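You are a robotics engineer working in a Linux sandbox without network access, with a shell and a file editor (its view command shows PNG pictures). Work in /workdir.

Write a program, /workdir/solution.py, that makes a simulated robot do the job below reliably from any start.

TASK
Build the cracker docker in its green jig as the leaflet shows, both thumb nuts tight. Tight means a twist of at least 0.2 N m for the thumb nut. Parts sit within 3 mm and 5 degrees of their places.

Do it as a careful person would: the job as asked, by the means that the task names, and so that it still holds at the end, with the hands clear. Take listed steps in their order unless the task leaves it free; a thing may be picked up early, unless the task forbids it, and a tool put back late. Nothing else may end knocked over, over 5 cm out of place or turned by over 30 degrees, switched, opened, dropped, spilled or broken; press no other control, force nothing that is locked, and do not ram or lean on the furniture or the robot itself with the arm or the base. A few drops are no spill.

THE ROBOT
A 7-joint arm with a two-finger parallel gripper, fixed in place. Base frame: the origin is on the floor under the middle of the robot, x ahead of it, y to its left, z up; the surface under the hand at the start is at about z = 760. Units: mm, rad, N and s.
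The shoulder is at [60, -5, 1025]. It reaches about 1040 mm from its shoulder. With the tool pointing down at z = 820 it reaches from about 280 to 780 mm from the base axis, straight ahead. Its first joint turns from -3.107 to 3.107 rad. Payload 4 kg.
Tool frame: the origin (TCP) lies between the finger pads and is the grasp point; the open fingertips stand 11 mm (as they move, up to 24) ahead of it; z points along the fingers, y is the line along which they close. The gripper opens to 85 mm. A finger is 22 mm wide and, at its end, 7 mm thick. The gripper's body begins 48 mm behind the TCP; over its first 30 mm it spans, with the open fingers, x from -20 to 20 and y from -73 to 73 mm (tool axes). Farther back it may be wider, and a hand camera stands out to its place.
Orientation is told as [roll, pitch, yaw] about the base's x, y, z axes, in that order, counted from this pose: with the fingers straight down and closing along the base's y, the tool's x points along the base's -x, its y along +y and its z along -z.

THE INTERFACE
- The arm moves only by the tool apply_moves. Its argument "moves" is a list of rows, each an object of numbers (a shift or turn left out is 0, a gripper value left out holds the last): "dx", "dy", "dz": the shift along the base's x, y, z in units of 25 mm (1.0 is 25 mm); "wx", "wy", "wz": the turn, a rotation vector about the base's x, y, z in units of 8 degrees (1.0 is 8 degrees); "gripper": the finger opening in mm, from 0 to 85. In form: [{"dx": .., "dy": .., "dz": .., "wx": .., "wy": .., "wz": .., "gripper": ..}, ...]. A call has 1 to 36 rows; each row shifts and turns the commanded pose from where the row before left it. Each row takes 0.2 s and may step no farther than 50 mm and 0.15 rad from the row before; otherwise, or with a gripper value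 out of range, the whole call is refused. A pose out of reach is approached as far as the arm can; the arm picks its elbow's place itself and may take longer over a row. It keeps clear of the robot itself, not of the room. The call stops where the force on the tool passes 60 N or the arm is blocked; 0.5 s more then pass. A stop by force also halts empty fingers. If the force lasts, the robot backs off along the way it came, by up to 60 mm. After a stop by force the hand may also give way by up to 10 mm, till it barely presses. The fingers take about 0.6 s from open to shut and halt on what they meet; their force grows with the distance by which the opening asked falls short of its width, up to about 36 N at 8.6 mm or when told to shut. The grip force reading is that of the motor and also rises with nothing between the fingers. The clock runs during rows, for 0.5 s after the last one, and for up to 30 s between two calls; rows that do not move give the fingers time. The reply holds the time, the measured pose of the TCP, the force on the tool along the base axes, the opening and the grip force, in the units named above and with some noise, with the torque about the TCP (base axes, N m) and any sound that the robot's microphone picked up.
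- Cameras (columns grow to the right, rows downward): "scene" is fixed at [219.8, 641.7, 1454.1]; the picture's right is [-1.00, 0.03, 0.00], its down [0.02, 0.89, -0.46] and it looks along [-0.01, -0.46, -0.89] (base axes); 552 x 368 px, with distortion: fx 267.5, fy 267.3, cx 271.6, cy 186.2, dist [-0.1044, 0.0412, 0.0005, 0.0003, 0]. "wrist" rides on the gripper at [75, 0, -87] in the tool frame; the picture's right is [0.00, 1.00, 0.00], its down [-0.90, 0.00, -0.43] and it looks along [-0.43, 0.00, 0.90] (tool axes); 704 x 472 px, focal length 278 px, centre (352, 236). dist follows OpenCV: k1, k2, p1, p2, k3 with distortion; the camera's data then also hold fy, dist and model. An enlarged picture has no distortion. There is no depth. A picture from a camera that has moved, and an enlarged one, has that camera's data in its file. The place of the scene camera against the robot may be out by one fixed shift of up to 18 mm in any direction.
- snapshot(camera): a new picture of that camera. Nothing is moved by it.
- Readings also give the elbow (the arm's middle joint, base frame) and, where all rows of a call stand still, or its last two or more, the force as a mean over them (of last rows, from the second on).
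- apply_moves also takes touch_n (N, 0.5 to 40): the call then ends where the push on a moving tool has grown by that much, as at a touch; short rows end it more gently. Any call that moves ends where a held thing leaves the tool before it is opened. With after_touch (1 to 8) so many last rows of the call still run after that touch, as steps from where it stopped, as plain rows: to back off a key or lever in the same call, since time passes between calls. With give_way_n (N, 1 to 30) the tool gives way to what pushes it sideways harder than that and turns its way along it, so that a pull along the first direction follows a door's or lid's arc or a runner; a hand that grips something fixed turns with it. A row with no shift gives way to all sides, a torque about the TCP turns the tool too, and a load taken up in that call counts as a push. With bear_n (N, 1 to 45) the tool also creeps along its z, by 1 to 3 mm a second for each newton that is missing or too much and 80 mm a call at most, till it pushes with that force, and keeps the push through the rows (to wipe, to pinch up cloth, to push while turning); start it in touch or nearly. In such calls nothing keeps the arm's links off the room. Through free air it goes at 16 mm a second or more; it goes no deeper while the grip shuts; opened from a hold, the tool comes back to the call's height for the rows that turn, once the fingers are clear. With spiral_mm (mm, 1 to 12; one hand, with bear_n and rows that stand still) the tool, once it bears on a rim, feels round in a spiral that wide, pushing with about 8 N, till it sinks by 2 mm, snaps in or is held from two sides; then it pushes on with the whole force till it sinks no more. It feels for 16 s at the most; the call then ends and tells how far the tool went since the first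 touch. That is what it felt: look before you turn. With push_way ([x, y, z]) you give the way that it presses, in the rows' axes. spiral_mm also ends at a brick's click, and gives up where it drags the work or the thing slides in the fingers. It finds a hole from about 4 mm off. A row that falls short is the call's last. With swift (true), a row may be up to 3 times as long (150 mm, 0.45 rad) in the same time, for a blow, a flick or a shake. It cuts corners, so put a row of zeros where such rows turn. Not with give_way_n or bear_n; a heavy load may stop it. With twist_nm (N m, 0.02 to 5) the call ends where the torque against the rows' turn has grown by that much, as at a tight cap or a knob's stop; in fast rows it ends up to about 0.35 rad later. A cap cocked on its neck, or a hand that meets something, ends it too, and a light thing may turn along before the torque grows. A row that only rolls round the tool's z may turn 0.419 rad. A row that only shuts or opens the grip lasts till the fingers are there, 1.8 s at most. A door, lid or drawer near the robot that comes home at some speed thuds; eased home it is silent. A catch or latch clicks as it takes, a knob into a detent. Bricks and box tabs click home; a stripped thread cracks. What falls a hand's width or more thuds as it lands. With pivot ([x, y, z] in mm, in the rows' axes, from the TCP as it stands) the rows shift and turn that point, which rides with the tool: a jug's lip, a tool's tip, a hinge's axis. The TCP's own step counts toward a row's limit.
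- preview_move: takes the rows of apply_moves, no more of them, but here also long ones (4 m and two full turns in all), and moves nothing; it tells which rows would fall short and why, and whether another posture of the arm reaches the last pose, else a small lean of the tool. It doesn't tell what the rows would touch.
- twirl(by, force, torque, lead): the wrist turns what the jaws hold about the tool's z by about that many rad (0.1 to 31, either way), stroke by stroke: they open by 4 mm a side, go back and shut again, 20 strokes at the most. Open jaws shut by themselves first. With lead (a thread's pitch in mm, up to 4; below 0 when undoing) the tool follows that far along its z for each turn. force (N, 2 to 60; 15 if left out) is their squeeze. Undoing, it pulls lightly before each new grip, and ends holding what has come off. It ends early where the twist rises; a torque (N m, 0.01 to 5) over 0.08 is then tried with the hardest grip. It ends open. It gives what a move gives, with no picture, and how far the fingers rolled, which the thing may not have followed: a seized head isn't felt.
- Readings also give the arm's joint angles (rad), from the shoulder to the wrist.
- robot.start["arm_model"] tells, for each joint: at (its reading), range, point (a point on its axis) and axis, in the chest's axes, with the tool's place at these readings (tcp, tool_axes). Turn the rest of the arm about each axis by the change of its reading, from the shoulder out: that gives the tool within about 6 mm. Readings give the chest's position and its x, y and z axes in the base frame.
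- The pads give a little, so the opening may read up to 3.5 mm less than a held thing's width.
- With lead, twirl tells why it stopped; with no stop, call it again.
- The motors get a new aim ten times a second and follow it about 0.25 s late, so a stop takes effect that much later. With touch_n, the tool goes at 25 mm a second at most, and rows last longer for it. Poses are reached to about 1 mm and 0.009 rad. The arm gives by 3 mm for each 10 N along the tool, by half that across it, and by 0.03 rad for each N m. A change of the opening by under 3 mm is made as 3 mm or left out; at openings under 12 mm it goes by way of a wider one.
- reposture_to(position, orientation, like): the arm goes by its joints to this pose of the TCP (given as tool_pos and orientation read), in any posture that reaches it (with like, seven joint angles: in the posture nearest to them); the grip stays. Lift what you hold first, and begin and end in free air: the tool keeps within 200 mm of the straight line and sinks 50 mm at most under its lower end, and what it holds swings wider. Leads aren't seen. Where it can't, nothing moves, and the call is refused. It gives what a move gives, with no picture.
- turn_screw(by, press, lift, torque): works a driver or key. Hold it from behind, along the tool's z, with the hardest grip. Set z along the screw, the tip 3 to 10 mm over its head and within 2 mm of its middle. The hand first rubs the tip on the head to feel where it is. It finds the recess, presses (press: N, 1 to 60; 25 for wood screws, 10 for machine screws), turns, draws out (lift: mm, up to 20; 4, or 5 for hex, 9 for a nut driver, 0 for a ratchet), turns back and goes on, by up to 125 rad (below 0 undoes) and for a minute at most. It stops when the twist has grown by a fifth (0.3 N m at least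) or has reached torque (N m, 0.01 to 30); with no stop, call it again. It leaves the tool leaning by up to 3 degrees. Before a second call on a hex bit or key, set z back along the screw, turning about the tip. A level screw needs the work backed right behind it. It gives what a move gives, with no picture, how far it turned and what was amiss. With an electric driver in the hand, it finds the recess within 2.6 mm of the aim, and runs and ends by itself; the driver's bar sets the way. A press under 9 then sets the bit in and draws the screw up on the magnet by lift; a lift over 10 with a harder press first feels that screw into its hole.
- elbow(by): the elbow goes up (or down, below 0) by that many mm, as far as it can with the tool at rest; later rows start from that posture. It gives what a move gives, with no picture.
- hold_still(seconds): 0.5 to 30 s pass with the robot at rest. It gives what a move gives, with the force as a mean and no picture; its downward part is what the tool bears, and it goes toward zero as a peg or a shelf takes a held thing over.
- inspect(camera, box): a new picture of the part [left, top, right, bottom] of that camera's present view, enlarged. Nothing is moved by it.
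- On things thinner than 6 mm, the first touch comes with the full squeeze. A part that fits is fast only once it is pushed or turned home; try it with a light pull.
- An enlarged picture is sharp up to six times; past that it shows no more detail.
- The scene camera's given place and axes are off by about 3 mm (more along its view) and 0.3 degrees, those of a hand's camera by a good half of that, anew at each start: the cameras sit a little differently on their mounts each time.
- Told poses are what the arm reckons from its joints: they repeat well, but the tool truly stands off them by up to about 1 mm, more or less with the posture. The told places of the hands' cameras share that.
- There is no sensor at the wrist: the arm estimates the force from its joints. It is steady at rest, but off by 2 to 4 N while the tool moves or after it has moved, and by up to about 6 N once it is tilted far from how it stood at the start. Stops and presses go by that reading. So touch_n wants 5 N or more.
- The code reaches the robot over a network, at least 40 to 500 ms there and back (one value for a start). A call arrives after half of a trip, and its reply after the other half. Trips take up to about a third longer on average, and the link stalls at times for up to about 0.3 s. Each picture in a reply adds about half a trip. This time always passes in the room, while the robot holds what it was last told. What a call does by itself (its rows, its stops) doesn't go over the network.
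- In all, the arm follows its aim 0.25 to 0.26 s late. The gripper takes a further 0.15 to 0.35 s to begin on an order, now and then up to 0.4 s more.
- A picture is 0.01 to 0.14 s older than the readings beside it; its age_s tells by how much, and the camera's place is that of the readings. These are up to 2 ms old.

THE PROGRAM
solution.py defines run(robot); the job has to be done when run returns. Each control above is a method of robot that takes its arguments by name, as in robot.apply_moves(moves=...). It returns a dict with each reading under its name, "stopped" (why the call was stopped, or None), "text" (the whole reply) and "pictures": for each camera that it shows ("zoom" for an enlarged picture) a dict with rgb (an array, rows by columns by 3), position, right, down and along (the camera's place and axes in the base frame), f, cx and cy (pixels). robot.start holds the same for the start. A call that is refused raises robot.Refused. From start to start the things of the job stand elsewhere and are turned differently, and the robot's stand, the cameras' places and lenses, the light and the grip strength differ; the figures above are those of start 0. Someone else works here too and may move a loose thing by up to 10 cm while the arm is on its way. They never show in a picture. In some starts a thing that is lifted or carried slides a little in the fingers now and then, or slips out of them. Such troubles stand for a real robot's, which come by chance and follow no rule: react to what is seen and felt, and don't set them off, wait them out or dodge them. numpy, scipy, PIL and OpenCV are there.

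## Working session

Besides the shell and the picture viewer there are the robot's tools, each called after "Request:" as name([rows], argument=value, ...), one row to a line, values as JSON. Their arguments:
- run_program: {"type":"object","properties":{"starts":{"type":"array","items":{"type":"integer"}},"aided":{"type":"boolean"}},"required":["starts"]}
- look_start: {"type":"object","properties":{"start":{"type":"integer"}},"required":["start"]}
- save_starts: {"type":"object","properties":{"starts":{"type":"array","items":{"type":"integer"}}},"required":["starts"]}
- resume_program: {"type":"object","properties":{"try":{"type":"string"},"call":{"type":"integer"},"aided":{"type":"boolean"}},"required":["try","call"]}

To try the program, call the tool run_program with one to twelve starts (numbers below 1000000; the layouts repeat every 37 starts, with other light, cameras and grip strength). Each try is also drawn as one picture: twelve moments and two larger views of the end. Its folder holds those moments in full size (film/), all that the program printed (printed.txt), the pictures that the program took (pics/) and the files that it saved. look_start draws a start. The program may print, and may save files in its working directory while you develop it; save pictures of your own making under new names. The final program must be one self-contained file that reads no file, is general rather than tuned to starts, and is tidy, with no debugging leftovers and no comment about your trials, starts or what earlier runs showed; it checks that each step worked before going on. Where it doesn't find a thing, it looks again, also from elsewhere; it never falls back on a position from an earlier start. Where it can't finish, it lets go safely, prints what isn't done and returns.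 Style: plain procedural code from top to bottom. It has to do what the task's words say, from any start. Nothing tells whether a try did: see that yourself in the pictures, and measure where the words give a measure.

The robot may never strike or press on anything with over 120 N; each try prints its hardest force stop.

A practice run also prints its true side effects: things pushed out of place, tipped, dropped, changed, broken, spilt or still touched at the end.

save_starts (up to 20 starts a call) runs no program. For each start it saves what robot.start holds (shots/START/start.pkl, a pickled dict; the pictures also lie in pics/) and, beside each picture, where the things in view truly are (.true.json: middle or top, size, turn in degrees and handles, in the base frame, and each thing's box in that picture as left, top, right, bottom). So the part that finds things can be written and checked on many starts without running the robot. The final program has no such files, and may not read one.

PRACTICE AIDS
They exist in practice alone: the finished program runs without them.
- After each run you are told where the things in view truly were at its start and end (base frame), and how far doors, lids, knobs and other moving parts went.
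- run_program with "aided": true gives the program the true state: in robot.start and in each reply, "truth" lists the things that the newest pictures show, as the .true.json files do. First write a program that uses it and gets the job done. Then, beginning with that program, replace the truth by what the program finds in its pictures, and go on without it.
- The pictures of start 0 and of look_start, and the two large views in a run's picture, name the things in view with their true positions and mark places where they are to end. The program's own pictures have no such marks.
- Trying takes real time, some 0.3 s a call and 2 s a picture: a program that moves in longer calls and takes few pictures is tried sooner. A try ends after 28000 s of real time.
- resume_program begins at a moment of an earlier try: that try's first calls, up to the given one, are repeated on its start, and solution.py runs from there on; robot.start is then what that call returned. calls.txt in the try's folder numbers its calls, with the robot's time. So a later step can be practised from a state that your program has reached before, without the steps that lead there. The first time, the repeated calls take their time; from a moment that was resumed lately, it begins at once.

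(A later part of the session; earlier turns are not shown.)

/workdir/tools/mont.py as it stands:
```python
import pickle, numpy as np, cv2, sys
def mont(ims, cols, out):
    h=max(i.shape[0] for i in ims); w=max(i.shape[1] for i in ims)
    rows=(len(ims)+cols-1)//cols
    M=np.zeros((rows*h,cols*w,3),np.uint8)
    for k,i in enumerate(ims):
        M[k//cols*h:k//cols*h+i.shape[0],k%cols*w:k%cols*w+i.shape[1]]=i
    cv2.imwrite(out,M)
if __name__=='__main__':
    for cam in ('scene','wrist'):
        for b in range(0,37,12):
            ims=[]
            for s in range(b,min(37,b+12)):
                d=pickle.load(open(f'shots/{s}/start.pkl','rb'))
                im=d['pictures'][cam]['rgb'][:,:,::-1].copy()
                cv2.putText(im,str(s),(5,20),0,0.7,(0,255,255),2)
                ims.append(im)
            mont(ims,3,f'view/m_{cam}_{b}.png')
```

```bash
cd /workdir; md5sum solution.py src_v2/final_b.py; ls runs/039_start166 runs/039_start166/film runs/039_start166/pics | head -120; cat runs/039_start166/printed.txt; wc -l runs/039_start166/calls.txt
```

```text
4ec53ca7cb99018cdb29fe4cf0868dca  solution.py
4ec53ca7cb99018cdb29fe4cf0868dca  src_v2/final_b.py
runs/039_start166:
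calls.txt
film
film.png
pics
printed.txt
solution.py

runs/039_start166/film:
00_0s.png
01_17s.png
02_42s.png
03_62s.png
04_88s.png
05_105s.png
06_133s.png
07_162s.png
08_208s.png
09_244s.png
10_303s.png
11_352s.png

runs/039_start166/pics:
000_scene.json
000_scene.png
000_wrist.json
000_wrist.png
004_wrist.json
004_wrist.png
005_zoom.json
005_zoom.png
006_zoom.json
006_zoom.png
007_zoom.json
007_zoom.png
008_zoom.json
008_zoom.png
009_zoom.json
009_zoom.png
010_zoom.json
010_zoom.png
011_zoom.json
011_zoom.png
013_zoom.json
013_zoom.png
014_zoom.json
014_zoom.png
015_zoom.json
015_zoom.png
016_zoom.json
016_zoom.png
017_zoom.json
017_zoom.png
018_zoom.json
018_zoom.png
019_zoom.json
019_zoom.png
020_zoom.json
020_zoom.png
021_zoom.json
021_zoom.png
022_zoom.json
022_zoom.png
024_zoom.json
024_zoom.png
025_zoom.json
025_zoom.png
026_zoom.json
026_zoom.png
027_zoom.json
027_zoom.png
028_zoom.json
028_zoom.png
029_zoom.json
029_zoom.png
030_zoom.json
030_zoom.png
032_zoom.json
032_zoom.png
034_wrist.json
034_wrist.png
035_zoom.json
035_zoom.png
037_zoom.json
037_zoom.png
038_zoom.json
038_zoom.png
039_zoom.json
039_zoom.png
040_zoom.json
040_zoom.png
041_zoom.json
041_zoom.png
043_zoom.json
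043_zoom.png
044_zoom.json
044_zoom.png
045_zoom.json
045_zoom.png
046_zoom.json
046_zoom.png
047_zoom.json
047_zoom.png
048_zoom.json
048_zoom.png
049_zoom.json
049_zoom.png
050_zoom.json
050_zoom.png
053_wrist.json
053_wrist.png
054_zoom.json
054_zoom.png
055_zoom.json
055_zoom.png
056_zoom.json
056_zoom.png
057_zoom.json
057_zoom.png
060_wrist.json
Not finished: no frame is to be seen. Parts not fitted: ['frame', 'guide wheel', 'pin drum', 'fluted wheel', 'pin drum', 'fluted wheel', 'pin drum', 'fluted wheel', 'pin drum', 'guide wheel', 'sleeve', 'handle', 'sleeve', 'cheek plate', 'thumb nut', 'thumb nut']
338 runs/039_start166/calls.txt
```

View /workdir/runs/039_start166/film.png

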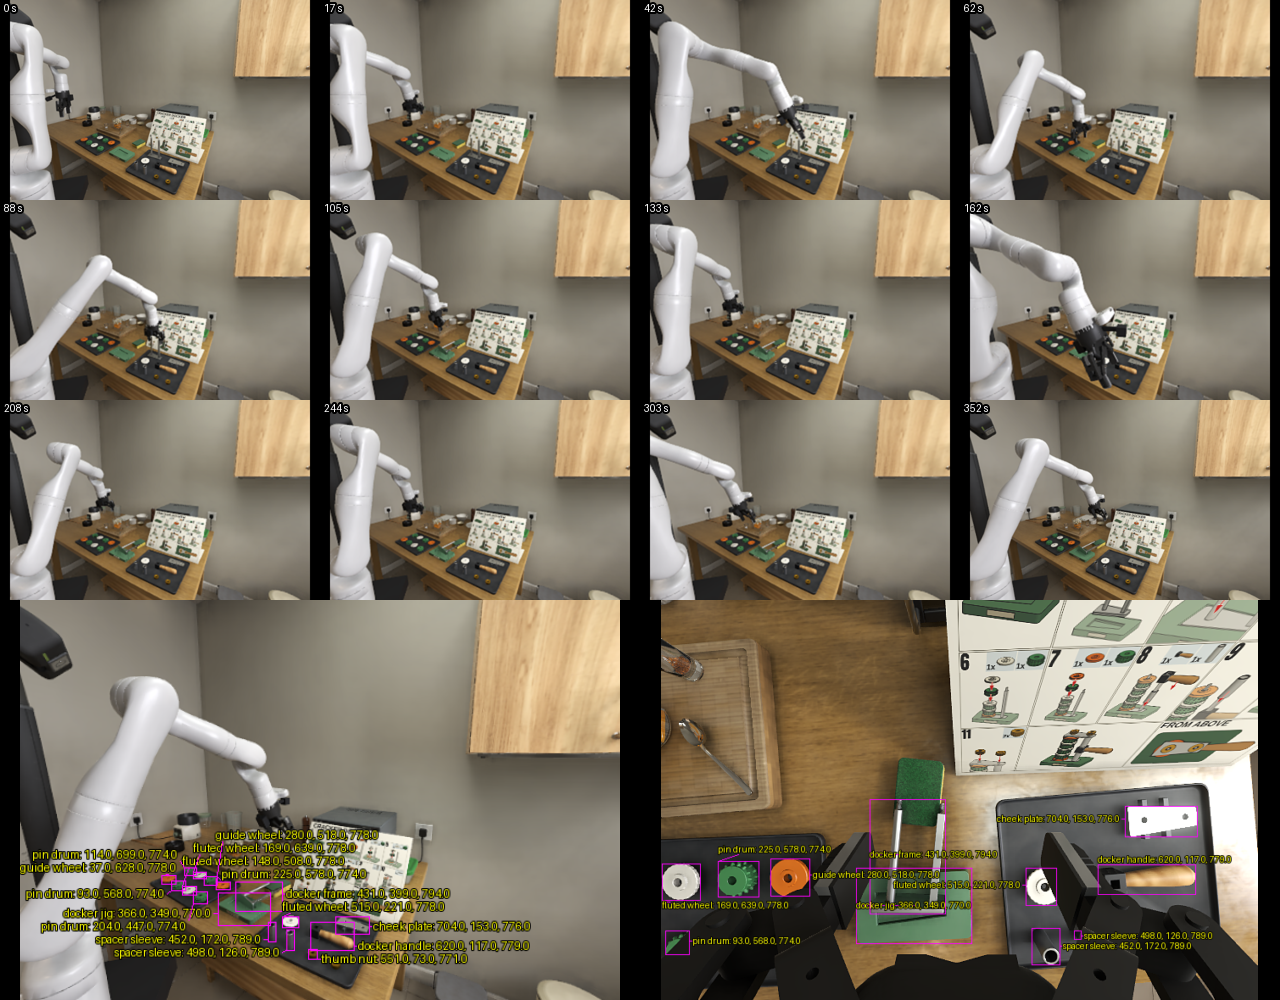

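```bash
cd /workdir; sed -n 50,110p runs/039_start166/calls.txt | cut -c1-260
```

```text
50 44.0 s inspect
51 47.4 s apply_moves
52 47.6 s snapshot
53 48.1 s inspect
54 48.6 s inspect
55 49.1 s inspect
56 49.7 s inspect
57 50.2 s inspect
58 50.7 s inspect
59 54.3 s apply_moves
60 54.5 s snapshot
61 55.0 s inspect
62 59.2 s apply_moves
63 61.5 s apply_moves
64 61.8 s inspect
65 66.7 s apply_moves
66 67.0 s inspect
67 71.9 s apply_moves
68 72.1 s inspect
69 74.2 s apply_moves
70 76.6 s apply_moves
71 81.2 s apply_moves
72 83.1 s apply_moves
73 83.4 s inspect
74 85.7 s apply_moves
75 88.4 s apply_moves
76 88.7 s inspect
77 90.7 s apply_moves
78 93.5 s apply_moves
79 95.4 s apply_moves
80 98.8 s apply_moves
81 99.0 s inspect
82 99.5 s inspect
83 102.5 s apply_moves
84 104.7 s apply_moves
85 107.0 s apply_moves
86 109.2 s apply_moves
87 109.5 s snapshot
88 111.4 s inspect
89 112.0 s inspect
90 112.5 s inspect
91 113.1 s inspect
92 113.7 s inspect
93 114.2 s inspect
94 114.8 s inspect
95 115.4 s inspect
96 116.0 s inspect
97 116.6 s inspect
98 117.2 s inspect
99 117.8 s inspect
100 118.4 s inspect
101 119.0 s inspect
102 119.5 s inspect
103 121.2 s apply_moves
104 123.1 s apply_moves
105 126.1 s apply_moves
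106 126.3 s snapshot
107 127.9 s inspect
108 128.6 s inspect
109 129.2 s inspect
110 129.8 s inspect
```

```bash
cd /workdir; cat src/4_build.py
```

```text
# ---------------------------------------------------------------- planning a grip

HOVER, PAD, SPARE = 55.0, 22.0, 12.0
MOST_LEAN = 1.0
AROUND = np.radians(np.arange(-180, 180, 20))


def fingertip(opening):
    """How far the fingertips stand ahead of the TCP."""
    return np.sqrt(57.5 ** 2 - (opening / 2 - 5.7) ** 2) - 33


def wide_for(kind):
    return min(85.0, PARTS[kind]["width"] + SPARE)


def grip_pose(kind, origin, heading, lean, floor=-np.inf):
    """The tool's pose with the pads centred on a part, and their lowest corner clear of the floor."""
    part, axes, slant = PARTS[kind], hand(heading, lean), abs(lean)
    low = max(origin[2] - part["tips"], floor + 1.5)
    rise = origin[2] - part["pads"] - low
    back = rise * np.tan(slant)
    ahead = min(rise / max(np.tan(slant), 1e-6), PAD / np.cos(slant) - back)
    way = 1 if lean >= 0 else -1
    corner = np.r_[origin[:2], low] - way * (ahead - back) / 2 * level(heading)
    return corner + axes @ (way * PAD / 2, 0, -fingertip(part["width"])), axes


def upper_end(thing, heading):
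    """The way along a toppled thing's axis that points toward heading."""
    axis = thing["axes"][:, 2]
    return axis if axis @ level(heading) > 0 else -axis


def pick_pose(thing, heading, lean):
    """The tool's pose on a thing. heading and lean count in the thing's axes, unless it has toppled."""
    kind, origin, part = thing["kind"], thing["position"], PARTS[thing["kind"]]
    tip, underside = fingertip(part["width"]), origin[2] - part["thick"]
    if tilt_of(thing["axes"]) > TOPPLED:
        axes = hand(heading, lean)
        spot = centre_of(kind, origin, thing["axes"]) + (part["thick"] / 2 - part["pads"]) * upper_end(thing, heading)
        position = spot - (tip - 9) * axes[:, 2]
    else:
        floor = underside if underside > TABLE + 18 and not tilt_of(thing["axes"]) else TABLE + TRAY_FLOOR
        position, axes = grip_pose(kind, np.zeros(3), heading, lean, min(underside, floor) - origin[2])
        position, axes = placed(position, origin, thing["axes"]), thing["axes"] @ axes
    if tilt_of(thing["axes"]):
        corners = [(x, y * wide_for(kind) / 2, tip) for x in (-PAD / 2, PAD / 2) for y in (-1, 1)]
        position = position + max(0.0, TABLE + TRAY_FLOOR + 1 - placed(corners, position, axes)[:, 2].min()) * UP
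    return position, axes


def crowding(obstacles, position, axes, opening):
    """How near the hand comes to these cylinders and the table: 0 with room to spare, from 1 on it may touch."""
    tip = fingertip(opening)
    finger = [(0, tip), (7, tip), (9, tip - 20), (22, tip - 38), (32, -48), (30, -78)]
    fingers = [(x * (1 if z > -15 else 1.8), side * (opening / 2 + out), z)
               for x in (-11, 0, 11) for side in (-1, 1) for out, z in finger]
    body = [(x, y, -48) for x in (-20, 20) for y in (-30, -10, 10, 30)]
    body += [(x, y, -85) for x in (-60, 85) for y in (-20, 0, 20)]
    body += [(*46 * level(angle)[:2], z) for angle in np.arange(12) * np.pi / 6 for z in range(-105, -320, -35)]
    points = placed(fingers + body, position, axes)[:, None]
    gaps = np.maximum(np.linalg.norm(points[..., :2] - obstacles[:, :2], axis=2) - obstacles[:, 3],
                      points[..., 2] - obstacles[:, 2])
    return max(0.0, (8 - gaps.min(initial=points[len(fingers):, 0, 2].min() - TABLE - 12)) / 6) ** 2


def pick_cost(work, thing, heading, lean):
    position, axes = pick_pose(thing, heading, lean)
    obstacles = np.vstack([cylinders(work, thing)] + work["snags"])
    awkward = 0.02 * abs(wrist_roll(position, axes)) + 25 * axes[2, 1] ** 2 + max(0.0, axes[2, 2] + 0.8)
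    return (strain(position, axes) + strain(position + HOVER * UP, axes) + awkward
            + crowding(obstacles, position, axes, wide_for(thing["kind"])))


def on_site(work, x, height):
    return placed((x, 0, height), work["site"]["position"], work["site"]["axes"])


def carry_height(kind):
    """How high a part's origin is carried."""
    return (TABLE + 75 if kind == "frame" else CLEAR) + PARTS[kind]["thick"]


def stand_off(work, step, plan):
    """Where the part's origin waits while the camera looks past it at its place."""
    kind, x, _ = step
    aside = spin(yaw_of(work["site"]["axes"]) + plan["turn"]) @ (-50, 38 * plan["side"], 0)
    return np.r_[(on_site(work, x, 0) + aside)[:2], carry_height(kind)]


def plan_grip(work, step, things):
    """Chooses among these things, and how to hold it, so that the arm has an easy reach at both ends."""
    kind, x, seat = step
    standing = [thing for thing in things if tilt_of(thing["axes"]) <= TOPPLED]
    if not standing:
        return plan_standing_up(work, things[0])
    part, yaw, plans = PARTS[kind], yaw_of(work["site"]["axes"]), []
    turns = np.radians(part["turns"]) if part["turns"] else [bearing(work["site"]["position"]) + 2.3 - yaw]
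    for rank, lean in enumerate(np.radians(part["leans"])):
        ends, starts = [], []
        for turn in turns:
            for side in (1, -1):
                plan = dict(lean=lean, turn=turn, side=side)
                waiting = stand_off(work, step, plan)
                origins = (waiting, np.r_[on_site(work, x, 0)[:2], waiting[2]], on_site(work, x, seat))
                cost = sum(strain(*grip_pose(kind, origin, yaw + turn, lean)) for origin in origins)
                ends.append((cost + 0.03 * abs(np.sin(turn)) + 1e-4 * apart(waiting, SHOULDER), plan))
        for thing in standing:
            way = (UP if tilt_of(thing["axes"]) else level(bearing(thing["position"]))) @ thing["axes"]
            headings = np.arctan2(way[1], way[0]) + AROUND if kind in ROUND else turns
            starts += [(pick_cost(work, thing, heading, lean), thing, heading) for heading in headings]
        if kind in ROUND:
            starts = [min(starts, key=lambda start: start[0])]
        plans += [(first + last + 0.15 * rank, dict(plan, thing=thing, heading=heading))
                  for first, thing, heading in starts for last, plan in ends
                  if kind in ROUND or abs(wrap(heading - plan["turn"])) < 0.01]
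    return min(plans, key=lambda item: item[0])[1]


def plan_standing_up(work, thing):
    """Chooses a grip on a toppled thing from which more lean turns it upright, or as far that way as can be."""
    axis, plans = thing["axes"][:, 2], []
    ways = AROUND if axis[2] < -0.85 else [0] if thing["kind"] == "thumb nut" else [0, np.pi]
    for heading in np.arctan2(axis[1], axis[0]) + np.array(ways):
        tilt = np.arccos((axis if thing["kind"] == "thumb nut" else upper_end(thing, heading))[2])
        for lean in (-0.56, -0.42, -0.28, -0.14, 0.0):
            cost = pick_cost(work, thing, heading, lean) + max(0.0, lean + tilt - MOST_LEAN) + 0.1 * abs(lean)
            plans.append((cost, dict(thing=thing, heading=heading, lean=lean, stand=min(lean + tilt, MOST_LEAN))))
    return min(plans, key=lambda item: item[0])[1]


# ---------------------------------------------------------------- picking up
# work["held"] is the plan of the part in the fingers, with its place and axes in the tool frame.

def holding(work):
    return bool(work["held"]) and abs(work["reply"]["opening"] - PARTS[work["held"]["kind"]]["width"]) < 6


def held_pose(work):
    return placed(work["held"]["place"], work["position"], work["axes"]), work["axes"] @ work["held"]["axes"]


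def keep_held_pose(work, position, axes):
    work["held"].update(place=(position - work["position"]) @ work["axes"], axes=work["axes"].T @ axes)


def look_again(work, thing, doubt):
    """Measures a known thing anew. Tells whether it still lies as it was thought to."""
    kind, position, axes = thing["kind"], thing["position"], thing["axes"]
    turned = [Rotation.from_rotvec(0.17 * way).as_matrix() @ axes for way in np.vstack([np.eye(3), -np.eye(3)])]
    poses = [(position, axes)] + [(centre_of(kind, position, axes) - centre_of(kind, 0, other), other)
                                  for other in turned if tilt_of(axes) > TOPPLED]
    seen = examine(work, kind, poses, doubt)
    if not seen or abs(tilt_of(seen["axes"]) - tilt_of(axes)) > 0.35:
        return False
    thing.update(seen)
    return True


def reach_for(work, plan):
    """Brings the open fingers round the plan's thing. Tells whether they are there and it is between them."""
    thing, opening = plan["thing"], wide_for(plan["thing"]["kind"])
    set_fingers(work, opening)
    position, axes = pick_pose(thing, plan["heading"], plan["lean"])
    crowded = crowding(cylinders(work), position + (HOVER - 10) * UP, axes, opening + 20) > 0
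    if not travel(work, position + HOVER * UP, axes, CLEAR + 20, crowded):
        return False
    if not look_again(work, thing, 15):
        work["misses"].append(centre_of(**thing))
        return False
    position, axes = pick_pose(thing, plan["heading"], plan["lean"])
    if not (feel if crowded else move)(work, position + (HOVER - 10) * UP, axes):
        return False
    if not feel(work, position, axes):
        tips = [(0, side * (opening / 2 + 3), fingertip(opening) - 6) for side in (-1, 1)]
        work["snags"].append(np.c_[placed(tips, work["position"], axes), (5, 5)])
        move(work, work["position"] + 2 * UP)
    near_enough = 13 if tilt_of(thing["axes"]) > TOPPLED else 7
    return np.linalg.norm(work["position"] - position) < near_enough and look_again(work, thing, 4)


def take(work, plan):
    """Grips the plan's thing and lifts it. Tells whether it is in the fingers."""
    thing, kind = plan["thing"], plan["thing"]["kind"]
    forget(work, thing)
    if not reach_for(work, plan):
        return False
    set_fingers(work, 0)
    work["held"] = dict(plan, kind=kind)
    if not holding(work):
        set_fingers(work, wide_for(kind))
        return False
    planned = pick_pose(thing, plan["heading"], plan["lean"])[1]
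    keep_held_pose(work, thing["position"], planned @ hand(0 if kind in ROUND else plan["heading"], plan["lean"]).T)
    work["held"]["place"][1] = 0.0
    return move(work, work["position"] + HOVER * UP, pace=12.0) and holding(work)


def let_go(work):
    """Opens the fingers and takes the hand straight up."""
    set_fingers(work, wide_for(work["held"]["kind"]))
    work["held"] = None
    feel(work, work["position"] + 15 * UP)
    move(work, np.r_[work["position"][:2], max(work["position"][2], CLEAR + 20)], pace=25.0)


def free_spot(work, kind, lean):
    """The tool's pose, at that lean, that stands a round part on a free spot of a tray."""
    obstacles, poses = cylinders(work), []
    for spot in work["spots"]:
        room = min((apart(spot, other) - other[3] for other in obstacles), default=99) - PARTS[kind]["bulk"][0]
        origin = np.r_[spot[:2], TABLE + TRAY_FLOOR + PARTS[kind]["thick"]]
        for roll in (1.4, -1.4, 0.8, -0.8):
            position, axes = grip_pose(kind, origin, bearing(spot) + roll, lean)
            cost = strain(position, axes) + crowding(obstacles, position, axes, wide_for(kind)) + max(0, 20 - room)
            poses.append((cost + 0.1 / abs(roll) + 2e-4 * apart(spot, work["position"]), position, axes))
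    return min(poses, key=lambda pose: pose[0])[1:]


def set_down(work, lean):
    """Sets the held part down, with the hand at that lean, and lets go. A long part goes back where it lay."""
    held, kind = work["held"], work["held"]["kind"]
    position, axes = free_spot(work, kind, lean) if kind in ROUND else pick_pose(held["thing"], held["heading"], lean)
    travel(work, position + 50 * UP, axes, CLEAR + 20 + PARTS[kind]["thick"])
    feel(work, position - 15 * UP, axes)
    if holding(work):
        move(work, work["position"] + 1.5 * UP)
    let_go(work)


def in_the_way(work, plan):
    """The round parts that leave the fingers no room for this plan."""
    thing = plan["thing"]
    pose, opening = pick_pose(thing, plan["heading"], plan["lean"]), wide_for(thing["kind"])
    return [other for other in work["things"]
            if other is not thing and other["kind"] in ROUND and crowding(cover(other), *pose, opening) > 1.5]


def pick_up(work, step):
    """One attempt to take the step's part. Tells whether it is ready in the fingers.
    Where it has toppled it is only stood up; where a neighbour has stopped the fingers, that one is set aside."""
    plan = plan_grip(work, step, find(work, step[0]))
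    neighbours = in_the_way(work, plan) if work["snags"] else []
    if neighbours:
        work["snags"] = []
        plan = plan_grip(work, next(later for later in STEPS if later[0] == neighbours[0]["kind"]), neighbours[:1])
    elif "stand" not in plan:
        return take(work, plan)
    take(work, plan)
    if holding(work):
        set_down(work, plan.get("stand", plan["lean"]))
    return False


def match_slid(work, pic, slack):
    """Finds the held part where it may have slid down or swung about the pads. Gives what fit gives."""
    kind, (position, axes) = work["held"]["kind"], held_pose(work)
    angles = np.arange(-0.21, 0.22, 0.02) if kind == "frame" else (0, -0.07, 0.07, -0.15, 0.15)
    turns = [Rotation.from_rotvec(angle * work["axes"][:, 1]).as_matrix() @ axes for angle in angles]
    if kind != "frame":
        return match(pic, kind, [position - drop * UP for drop in (0, 3, 6, 9, 12)], 9, turns, slack)
    tops = [work["position"] + rise * axes[:, 2] for rise in np.arange(-18, 34, 1.5)]
    top = match(pic, "studs", tops, 12, [axes], LYING_FLAT)[1]
    return best_fit(pic, kind, [(0, top - STUD_TOP * turn[:, 2], turn) for turn in turns], len(turns), slack)


def measure_held(work):
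    """Finds how the part sits in the fingers now. Tells whether it was seen."""
    kind, (position, axes) = work["held"]["kind"], held_pose(work)
    pic = photo_of(work, kind, position, axes, 10)
    slack = (2, 2, 3, 0.05, 0.01, 0.01) if kind == "frame" else (2, 2, 3, 0.01, 0.05, 0.002 if kind in ROUND else 0.02)
    share, *pose = match(pic, kind, [position], 3, [axes], slack)
    if share < 0.7:
        slid = match_slid(work, pic, slack)
        if slid[0] > share + 0.07:
            share, *pose = slid
    seen = share > (0.6 if kind == "frame" else 0.45)
    if seen:
        keep_held_pose(work, *pose)
    return seen


# ---------------------------------------------------------------- putting in place

def measure_site(work, step):
    """Measures the jig, or the studs of the frame in it, from where the hand now is. Tells whether it was seen."""
    site = work["site"]
    kind, x, height = {"frame": ("jig", 0.0, 0.0),
                       "thumb nut": ("stud", step[1], STUD_TOP)}.get(step[0], ("studs", 0.0, STUD_TOP))
    guess = on_site(work, x, height)
    pic = photo_of(work, kind, guess, site["axes"], 14)
    slack = ON_ITS_LEVEL if kind == "stud" else (3, 3, 2, 0.001, 0.001, 0.03)
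    share, position, axes = match(pic, kind, [guess], 6, yaws_about(kind, site["axes"], 2, 0.5), slack)
    if share < 0.5 or abs(position[2] - guess[2]) > 4:
        return False
    site["axes"] = spin(yaw_of(axes))
    site["position"] = position - site["axes"] @ (x, 0, height)
    return True


def confirm_site(work, step):
    """Measures the site from here or from higher up. Failing that, it looks for the jig anew and tells False."""
    for _ in range(2):
        if measure_site(work, step):
            return True
        move(work, within_reach(work["position"] + 35 * UP + 15 * work["axes"][:, 0], work["axes"]))
    work["things"] = [thing for thing in work["things"] if thing["kind"] != "jig"]
    scan(work, ["jig"])
    jig = find(work, "jig")[0]
    if work["done"] and jig["axes"][:, 0] @ work["site"]["axes"][:, 0] < 0:
        jig["axes"] = spin(np.pi) @ jig["axes"]  # with its pocket hidden, both ends of the jig look alike
    work["site"] = dict(jig)
    return False


def pose_for(work, origin, yaw):
    """The tool's pose that stands the held part upright with its origin there."""
    axes = spin(yaw) @ work["held"]["axes"].T
    return origin - axes @ work["held"]["place"], axes


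def mouth_error(work, x):
    """How far the held part's underside is from the rod's axis."""
    position, axes = held_pose(work)
    return (on_site(work, x, 0) - position + PARTS[work["held"]["kind"]]["thick"] * axes[:, 2]) * (1, 1, 0)


def height_on_site(work):
    return held_pose(work)[0][2] - work["site"]["position"][2]


def lower_to(work, x, height, steer=True):
    """Lowers the held part along its rod. Tells whether its top came down to that height."""
    feel(work, work["position"] + steer * mouth_error(work, x) + (height - height_on_site(work)) * UP)
    return height_on_site(work) < height + 2.5


def bring_over(work, step):
    """Brings the held part right over its place. Tells whether it is there."""
    kind, x, _ = step
    held = work["held"]
    for _ in range(3):
        yaw = yaw_of(work["site"]["axes"]) + (held["turn"] if kind in ROUND else 0)
        position, axes = pose_for(work, stand_off(work, step, held), yaw)
        if not (travel(work, position, axes, position[2]) and holding(work)):
            return False
        if confirm_site(work, step):
            break
    else:
        raise RuntimeError("the place for the " + kind + " can't be made out")
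    if not measure_held(work):
        return False
    yaw = yaw_of(work["site"]["axes"]) + (held["turn"] if kind in ROUND else 0)
    height = (0 if kind == "frame" else STUD_TOP) + PARTS[kind]["thick"] + 14
    return move(work, *pose_for(work, on_site(work, x, height), yaw), pace=15.0) and holding(work)


def release_height(work, step):
    """How far down the hand can follow the part before the rod's end meets the palm."""
    kind, _, seat = step
    passes_palm = -work["axes"][2, 2] < np.cos(0.43)
    lowest_tool = STUD_TOP - (102 if passes_palm else 43)
    tool_over_part = work["position"][2] - held_pose(work)[0][2]
    return seat - 1.0 if kind == "frame" else max(seat - 1.0, lowest_tool - tool_over_part)


def steer_anew(work, step):
    """Eases a wheel that has caught on the axle's shoulder, and measures it against the stud that shows in its bore."""
    move(work, work["position"] + 3 * UP)
    guess = on_site(work, step[1], STUD_TOP)
    pic = photo_of(work, "stud", guess, work["site"]["axes"], 8)
    share, position, _ = match(pic, "stud", [guess], 2, [work["site"]["axes"]], ON_ITS_LEVEL)
    if share > 0.5 and measure_held(work):
        work["site"]["position"] = work["site"]["position"] + (position - guess) * (1, 1, 0)


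def slide_on(work, step):
    """Lowers the held part onto its rod or into the pocket, feeling for the hole where it catches."""
    kind, x, _ = step
    thick, goal = PARTS[kind]["thick"], release_height(work, step)
    tops = [0] if kind == "frame" else [STUD_TOP] if kind == "cheek plate" else [STUD_TOP, STUD_TOP - STUD_LENGTH]
    down = all(lower_to(work, x, top + thick + 3) for top in tops) and lower_to(work, x, goal)
    if not down and holding(work):
        if x == AXLE and height_on_site(work) < STUD_TOP + thick - 8:
            steer_anew(work, step)
        else:
            move(work, work["position"] + 6 * UP)
            measure_held(work)
        down = lower_to(work, x, height_on_site(work)) and lower_to(work, x, goal)
    if not down and holding(work):
        note(work, work["robot"].apply_moves(moves=[{"dz": 0.0}] * 3, bear_n=8, spiral_mm=4, push_way=[0, 0, -1]))
        if holding(work) and height_on_site(work) > goal + 1:
            lower_to(work, x, goal, False)
    return holding(work) and height_on_site(work) < goal + 3


def press_home(work, step):
    """Pushes the handle down with a fingertip on each side of the post. Tells whether it went all the way."""
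    _, x, seat = step
    position, axes = on_site(work, x, seat + fingertip(19)), hand(yaw_of(work["site"]["axes"]))
    set_fingers(work, 19)
    if move(work, position + 75 * UP, axes):
        move(work, position - 0.5 * UP, axes, pace=5.0, touch_n=18)
    home = work["position"][2] < position[2] + 3
    move(work, work["position"] + 8 * UP)
    set_fingers(work, wide_for("handle"))
    move(work, position + 95 * UP, pace=15.0)
    return home


def is_seated(work, step):
    """Whether a picture shows the step's part in its place; a second one is taken from the side."""
    kind, x, seat = step
    position, axes = on_site(work, x, seat), work["site"]["axes"]
    for _ in range(2):
        pic = photo_of(work, kind, position, axes, 8)
        share, found, turned = match(pic, kind, [position], 3, yaws_about(kind, axes, 3), (2, 2, 3, 0.02, 0.02, 0.03))
        if share > 0.4 and np.linalg.norm(found - position) < 4 and colour_fits(pic, kind, found, turned):
            return True
        move(work, within_reach(work["position"] + 20 * UP + 30 * work["axes"][:, 1], work["axes"]))
    return False


# ---------------------------------------------------------------- the thumb nuts
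# A nut is run down, then twisted hard in strokes that are short because a weak grip slips on it, then proved tight.
# Each twist: the most turn, the squeeze, the torque that ends it, and whether the pads may slip short of that.

TWISTS = [(31, 20, 0.18, False)] + [(1.2, 60, 0.4, True)] * 4 + [(1.5, 60, 0.22, False)]


def start_nut(work, step):
    """Sets the held nut on its stud and gives it most of a turn, so that it stays when the fingers open."""
    x, landed = step[1], STUD_TOP + PARTS["thumb nut"]["thick"] - 0.5
    lower_to(work, x, landed + 4)
    lower_to(work, x, landed - 1.5)
    if not (holding(work) and measure_held(work)):
        return False
    if np.linalg.norm(mouth_error(work, x)) > 1.6 or abs(height_on_site(work) - landed) > 3:
        return False
    pivot = [float(v) for v in held_pose(work)[0] - work["position"]]
    note(work, work["robot"].apply_moves(moves=[{"wz": -1.0}] * 33, bear_n=5, push_way=[0, 0, -1], pivot=pivot))
    return holding(work)


def tighten(work, step, height):
    """Runs the nut whose top is about that high on its stud down till it is tight. Tells whether it is."""
    kind, x, seat = step
    nut, twists = on_site(work, x, height), list(TWISTS)
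    set_fingers(work, wide_for(kind))
    work["held"] = None
    for _ in range(16):
        pic = photo_of(work, kind, nut, work["site"]["axes"], 8)
        share, nut, _ = match(pic, kind, [nut, nut - 3 * UP], 5, [work["site"]["axes"]], LYING_FLAT)
        seen = share > 0.5 and apart(nut, on_site(work, x, 0)) < 4
        if not (seen and twists):
            break
        move(work, *grip_pose(kind, nut, heading_of(work["axes"]), 0.0), pace=5.0)
        by, squeeze, torque, may_slip = twists[0]
        reply = note(work, work["robot"].twirl(by=by, force=squeeze, torque=torque, lead=1.25))
        if may_slip or "torque asked" in (reply["stopped"] or ""):
            twists.pop(0)
    set_fingers(work, wide_for(kind))
    move(work, work["position"] + 40 * UP, pace=15.0)
    return seen and not twists and nut[2] < on_site(work, x, seat)[2] + 2.5


def check_nut(work, step):
    """Goes back to a nut and makes sure that it is still tight."""
    kind, x, seat = step
    position, axes = grip_pose(kind, on_site(work, x, seat), bearing(work["site"]["position"]), 0.0)
    if not (travel(work, position + 25 * UP, axes, position[2] + 35) and tighten(work, step, seat + 1)):
        raise RuntimeError("the first thumb nut isn't found tight")


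# ---------------------------------------------------------------- the job

def put_on(work, step):
    """Takes the part from over its place down to it and lets go. Tells whether it is in its place."""
    kind = step[0]
    if not (start_nut if kind == "thumb nut" else slide_on)(work, step) and holding(work):
        return False
    if kind == "thumb nut":
        in_place = tighten(work, step, STUD_TOP + PARTS[kind]["thick"] - 1.5)
    else:
        let_go(work)
        in_place = (kind != "handle" or press_home(work, step)) and is_seated(work, step)
    if not in_place:
        work["fallen"].add(kind)
        survey(work, [kind])
        if lacking(work, kind) > 0:
            raise RuntimeError(f"the {kind} is neither home nor lying about")
    return in_place


def fit_part(work, step):
    """Fetches the step's part and puts it in its place. Where that fails it tries anew, also with a new grip."""
    kind, work["snags"], work["misses"] = step[0], [], []
    for attempt in range(12):
        if (holding(work) or pick_up(work, step)) and bring_over(work, step) and put_on(work, step):
            return
        if holding(work):
            move(work, work["position"] + (carry_height(kind) - held_pose(work)[0][2]) * UP, pace=10.0)
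        if holding(work) and attempt % 3 == 2:
            set_down(work, work["held"]["lean"])
        if not holding(work):
            look_around(work, kind)
    raise RuntimeError(f"the {kind} can't be put in its place")


def run(robot):
    work = begin(robot)
    try:
        survey(work, list(PARTS))
        work["spots"] = [thing["position"] for thing in work["things"]
                         if PARTS[thing["kind"]]["rest"] == TRAY_FLOOR + PARTS[thing["kind"]]["thick"]]
        calibrate(work)
        work["site"] = dict(find(work, "jig")[0])
        for step in STEPS:
            fit_part(work, step)
            work["done"] += 1
        check_nut(work, STEPS[-2])
        print("The docker is built and both thumb nuts are tight.")
    except (RuntimeError, robot.Refused) as trouble:
        print(f"Not finished: {trouble}. Parts not fitted:", [step[0] for step in STEPS[work["done"]:]])
        if holding(work):
            set_down(work, work["held"]["lean"])
    move(work, within_reach(np.r_[work["position"][:2], LOOKOUT - 30], work["axes"]))
```

```bash
cd /workdir; ls runs/039_start166/pics | grep png | sed -n 45,75p | tr '\n' ' '; cat tools/mz.py; P=runs/039_start166/pics; python3 tools/mz.py /tmp/m1.png 4 0.5 $(ls $P/06[5-9]*.png $P/07*.png $P/08[0-9]*.png | head -12)
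```

```text
054_zoom.png 055_zoom.png 056_zoom.png 057_zoom.png 060_wrist.png 061_zoom.png 062_zoom.png 063_zoom.png 064_zoom.png 065_zoom.png 066_zoom.png 069_wrist.png 070_zoom.png 074_zoom.png 077_zoom.png 080_zoom.png 086_zoom.png 090_zoom.png 097_zoom.png 098_zoom.png 104_wrist.png 105_zoom.png 107_zoom.png 108_zoom.png 109_zoom.png 110_zoom.png 111_zoom.png 112_zoom.png 113_zoom.png 114_zoom.png 115_zoom.png import sys,glob,cv2,numpy as np,os
sys.path.insert(0,'tools')
from mont import mont
# usage: mz.py out cols scale files...
out,cols,sc=sys.argv[1],int(sys.argv[2]),float(sys.argv[3])
ims=[]
for f in sys.argv[4:]:
    im=cv2.resize(cv2.imread(f),None,fx=sc,fy=sc,interpolation=cv2.INTER_AREA)
    cv2.putText(im,os.path.basename(f)[:-4],(5,18),0,0.55,(0,255,255),2); ims.append(im)
mont(ims,cols,out)
```

View /tmp/m1.png

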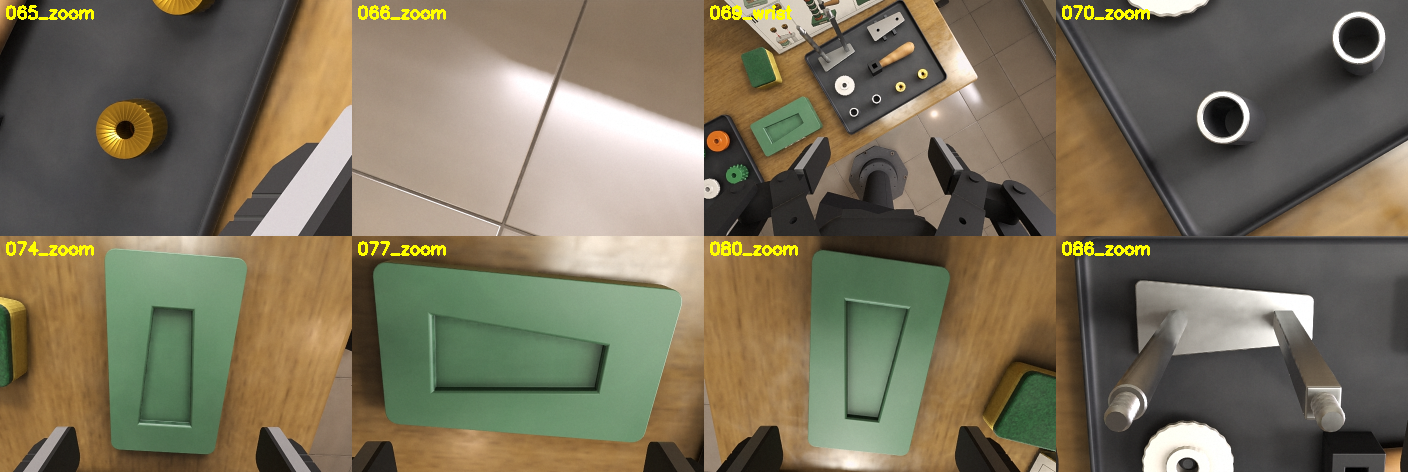

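```bash
cd /workdir; P=runs/039_start166/pics; python3 tools/mz.py /tmp/m1.png 2 0.9 $P/090_zoom.png $P/097_zoom.png $P/098_zoom.png $P/104_wrist.png; for n in 090_zoom 097_zoom 098_zoom 104_wrist; do cat $P/$n.json | tr -d '\n ' | cut -c1-400; echo; done
```

```text
{"position":[633.2,302.5,988.0],"right":[0.7041,-0.7101,0.0021],"down":[-0.6911,-0.6845,0.2318],"along":[-0.1632,-0.1646,-0.9728],"f":720.2,"cx":347.7,"cy":100.7,"age_s":0.045}

{"position":[345.8,380.2,1059.3],"right":[0.6806,-0.7326,-0.0031],"down":[-0.7123,-0.6627,0.2315],"along":[-0.1716,-0.1553,-0.9728],"f":936.1,"cx":215.4,"cy":453.7,"age_s":0.049}

{"position":[345.9,380.2,1059.1],"right":[0.6805,-0.7327,-0.003],"down":[-0.7123,-0.6625,0.2318],"along":[-0.1719,-0.1556,-0.9728],"f":696.5,"cx":353.9,"cy":105.4,"age_s":0.031}

{"position":[369.7,348.9,1101.2],"right":[0.7479,-0.6638,-0.0039],"down":[-0.6638,-0.7479,0.0039],"along":[-0.0055,-0.0004,-1.0],"f":278.2,"cx":352.0,"cy":236.0,"age_s":0.05}
```

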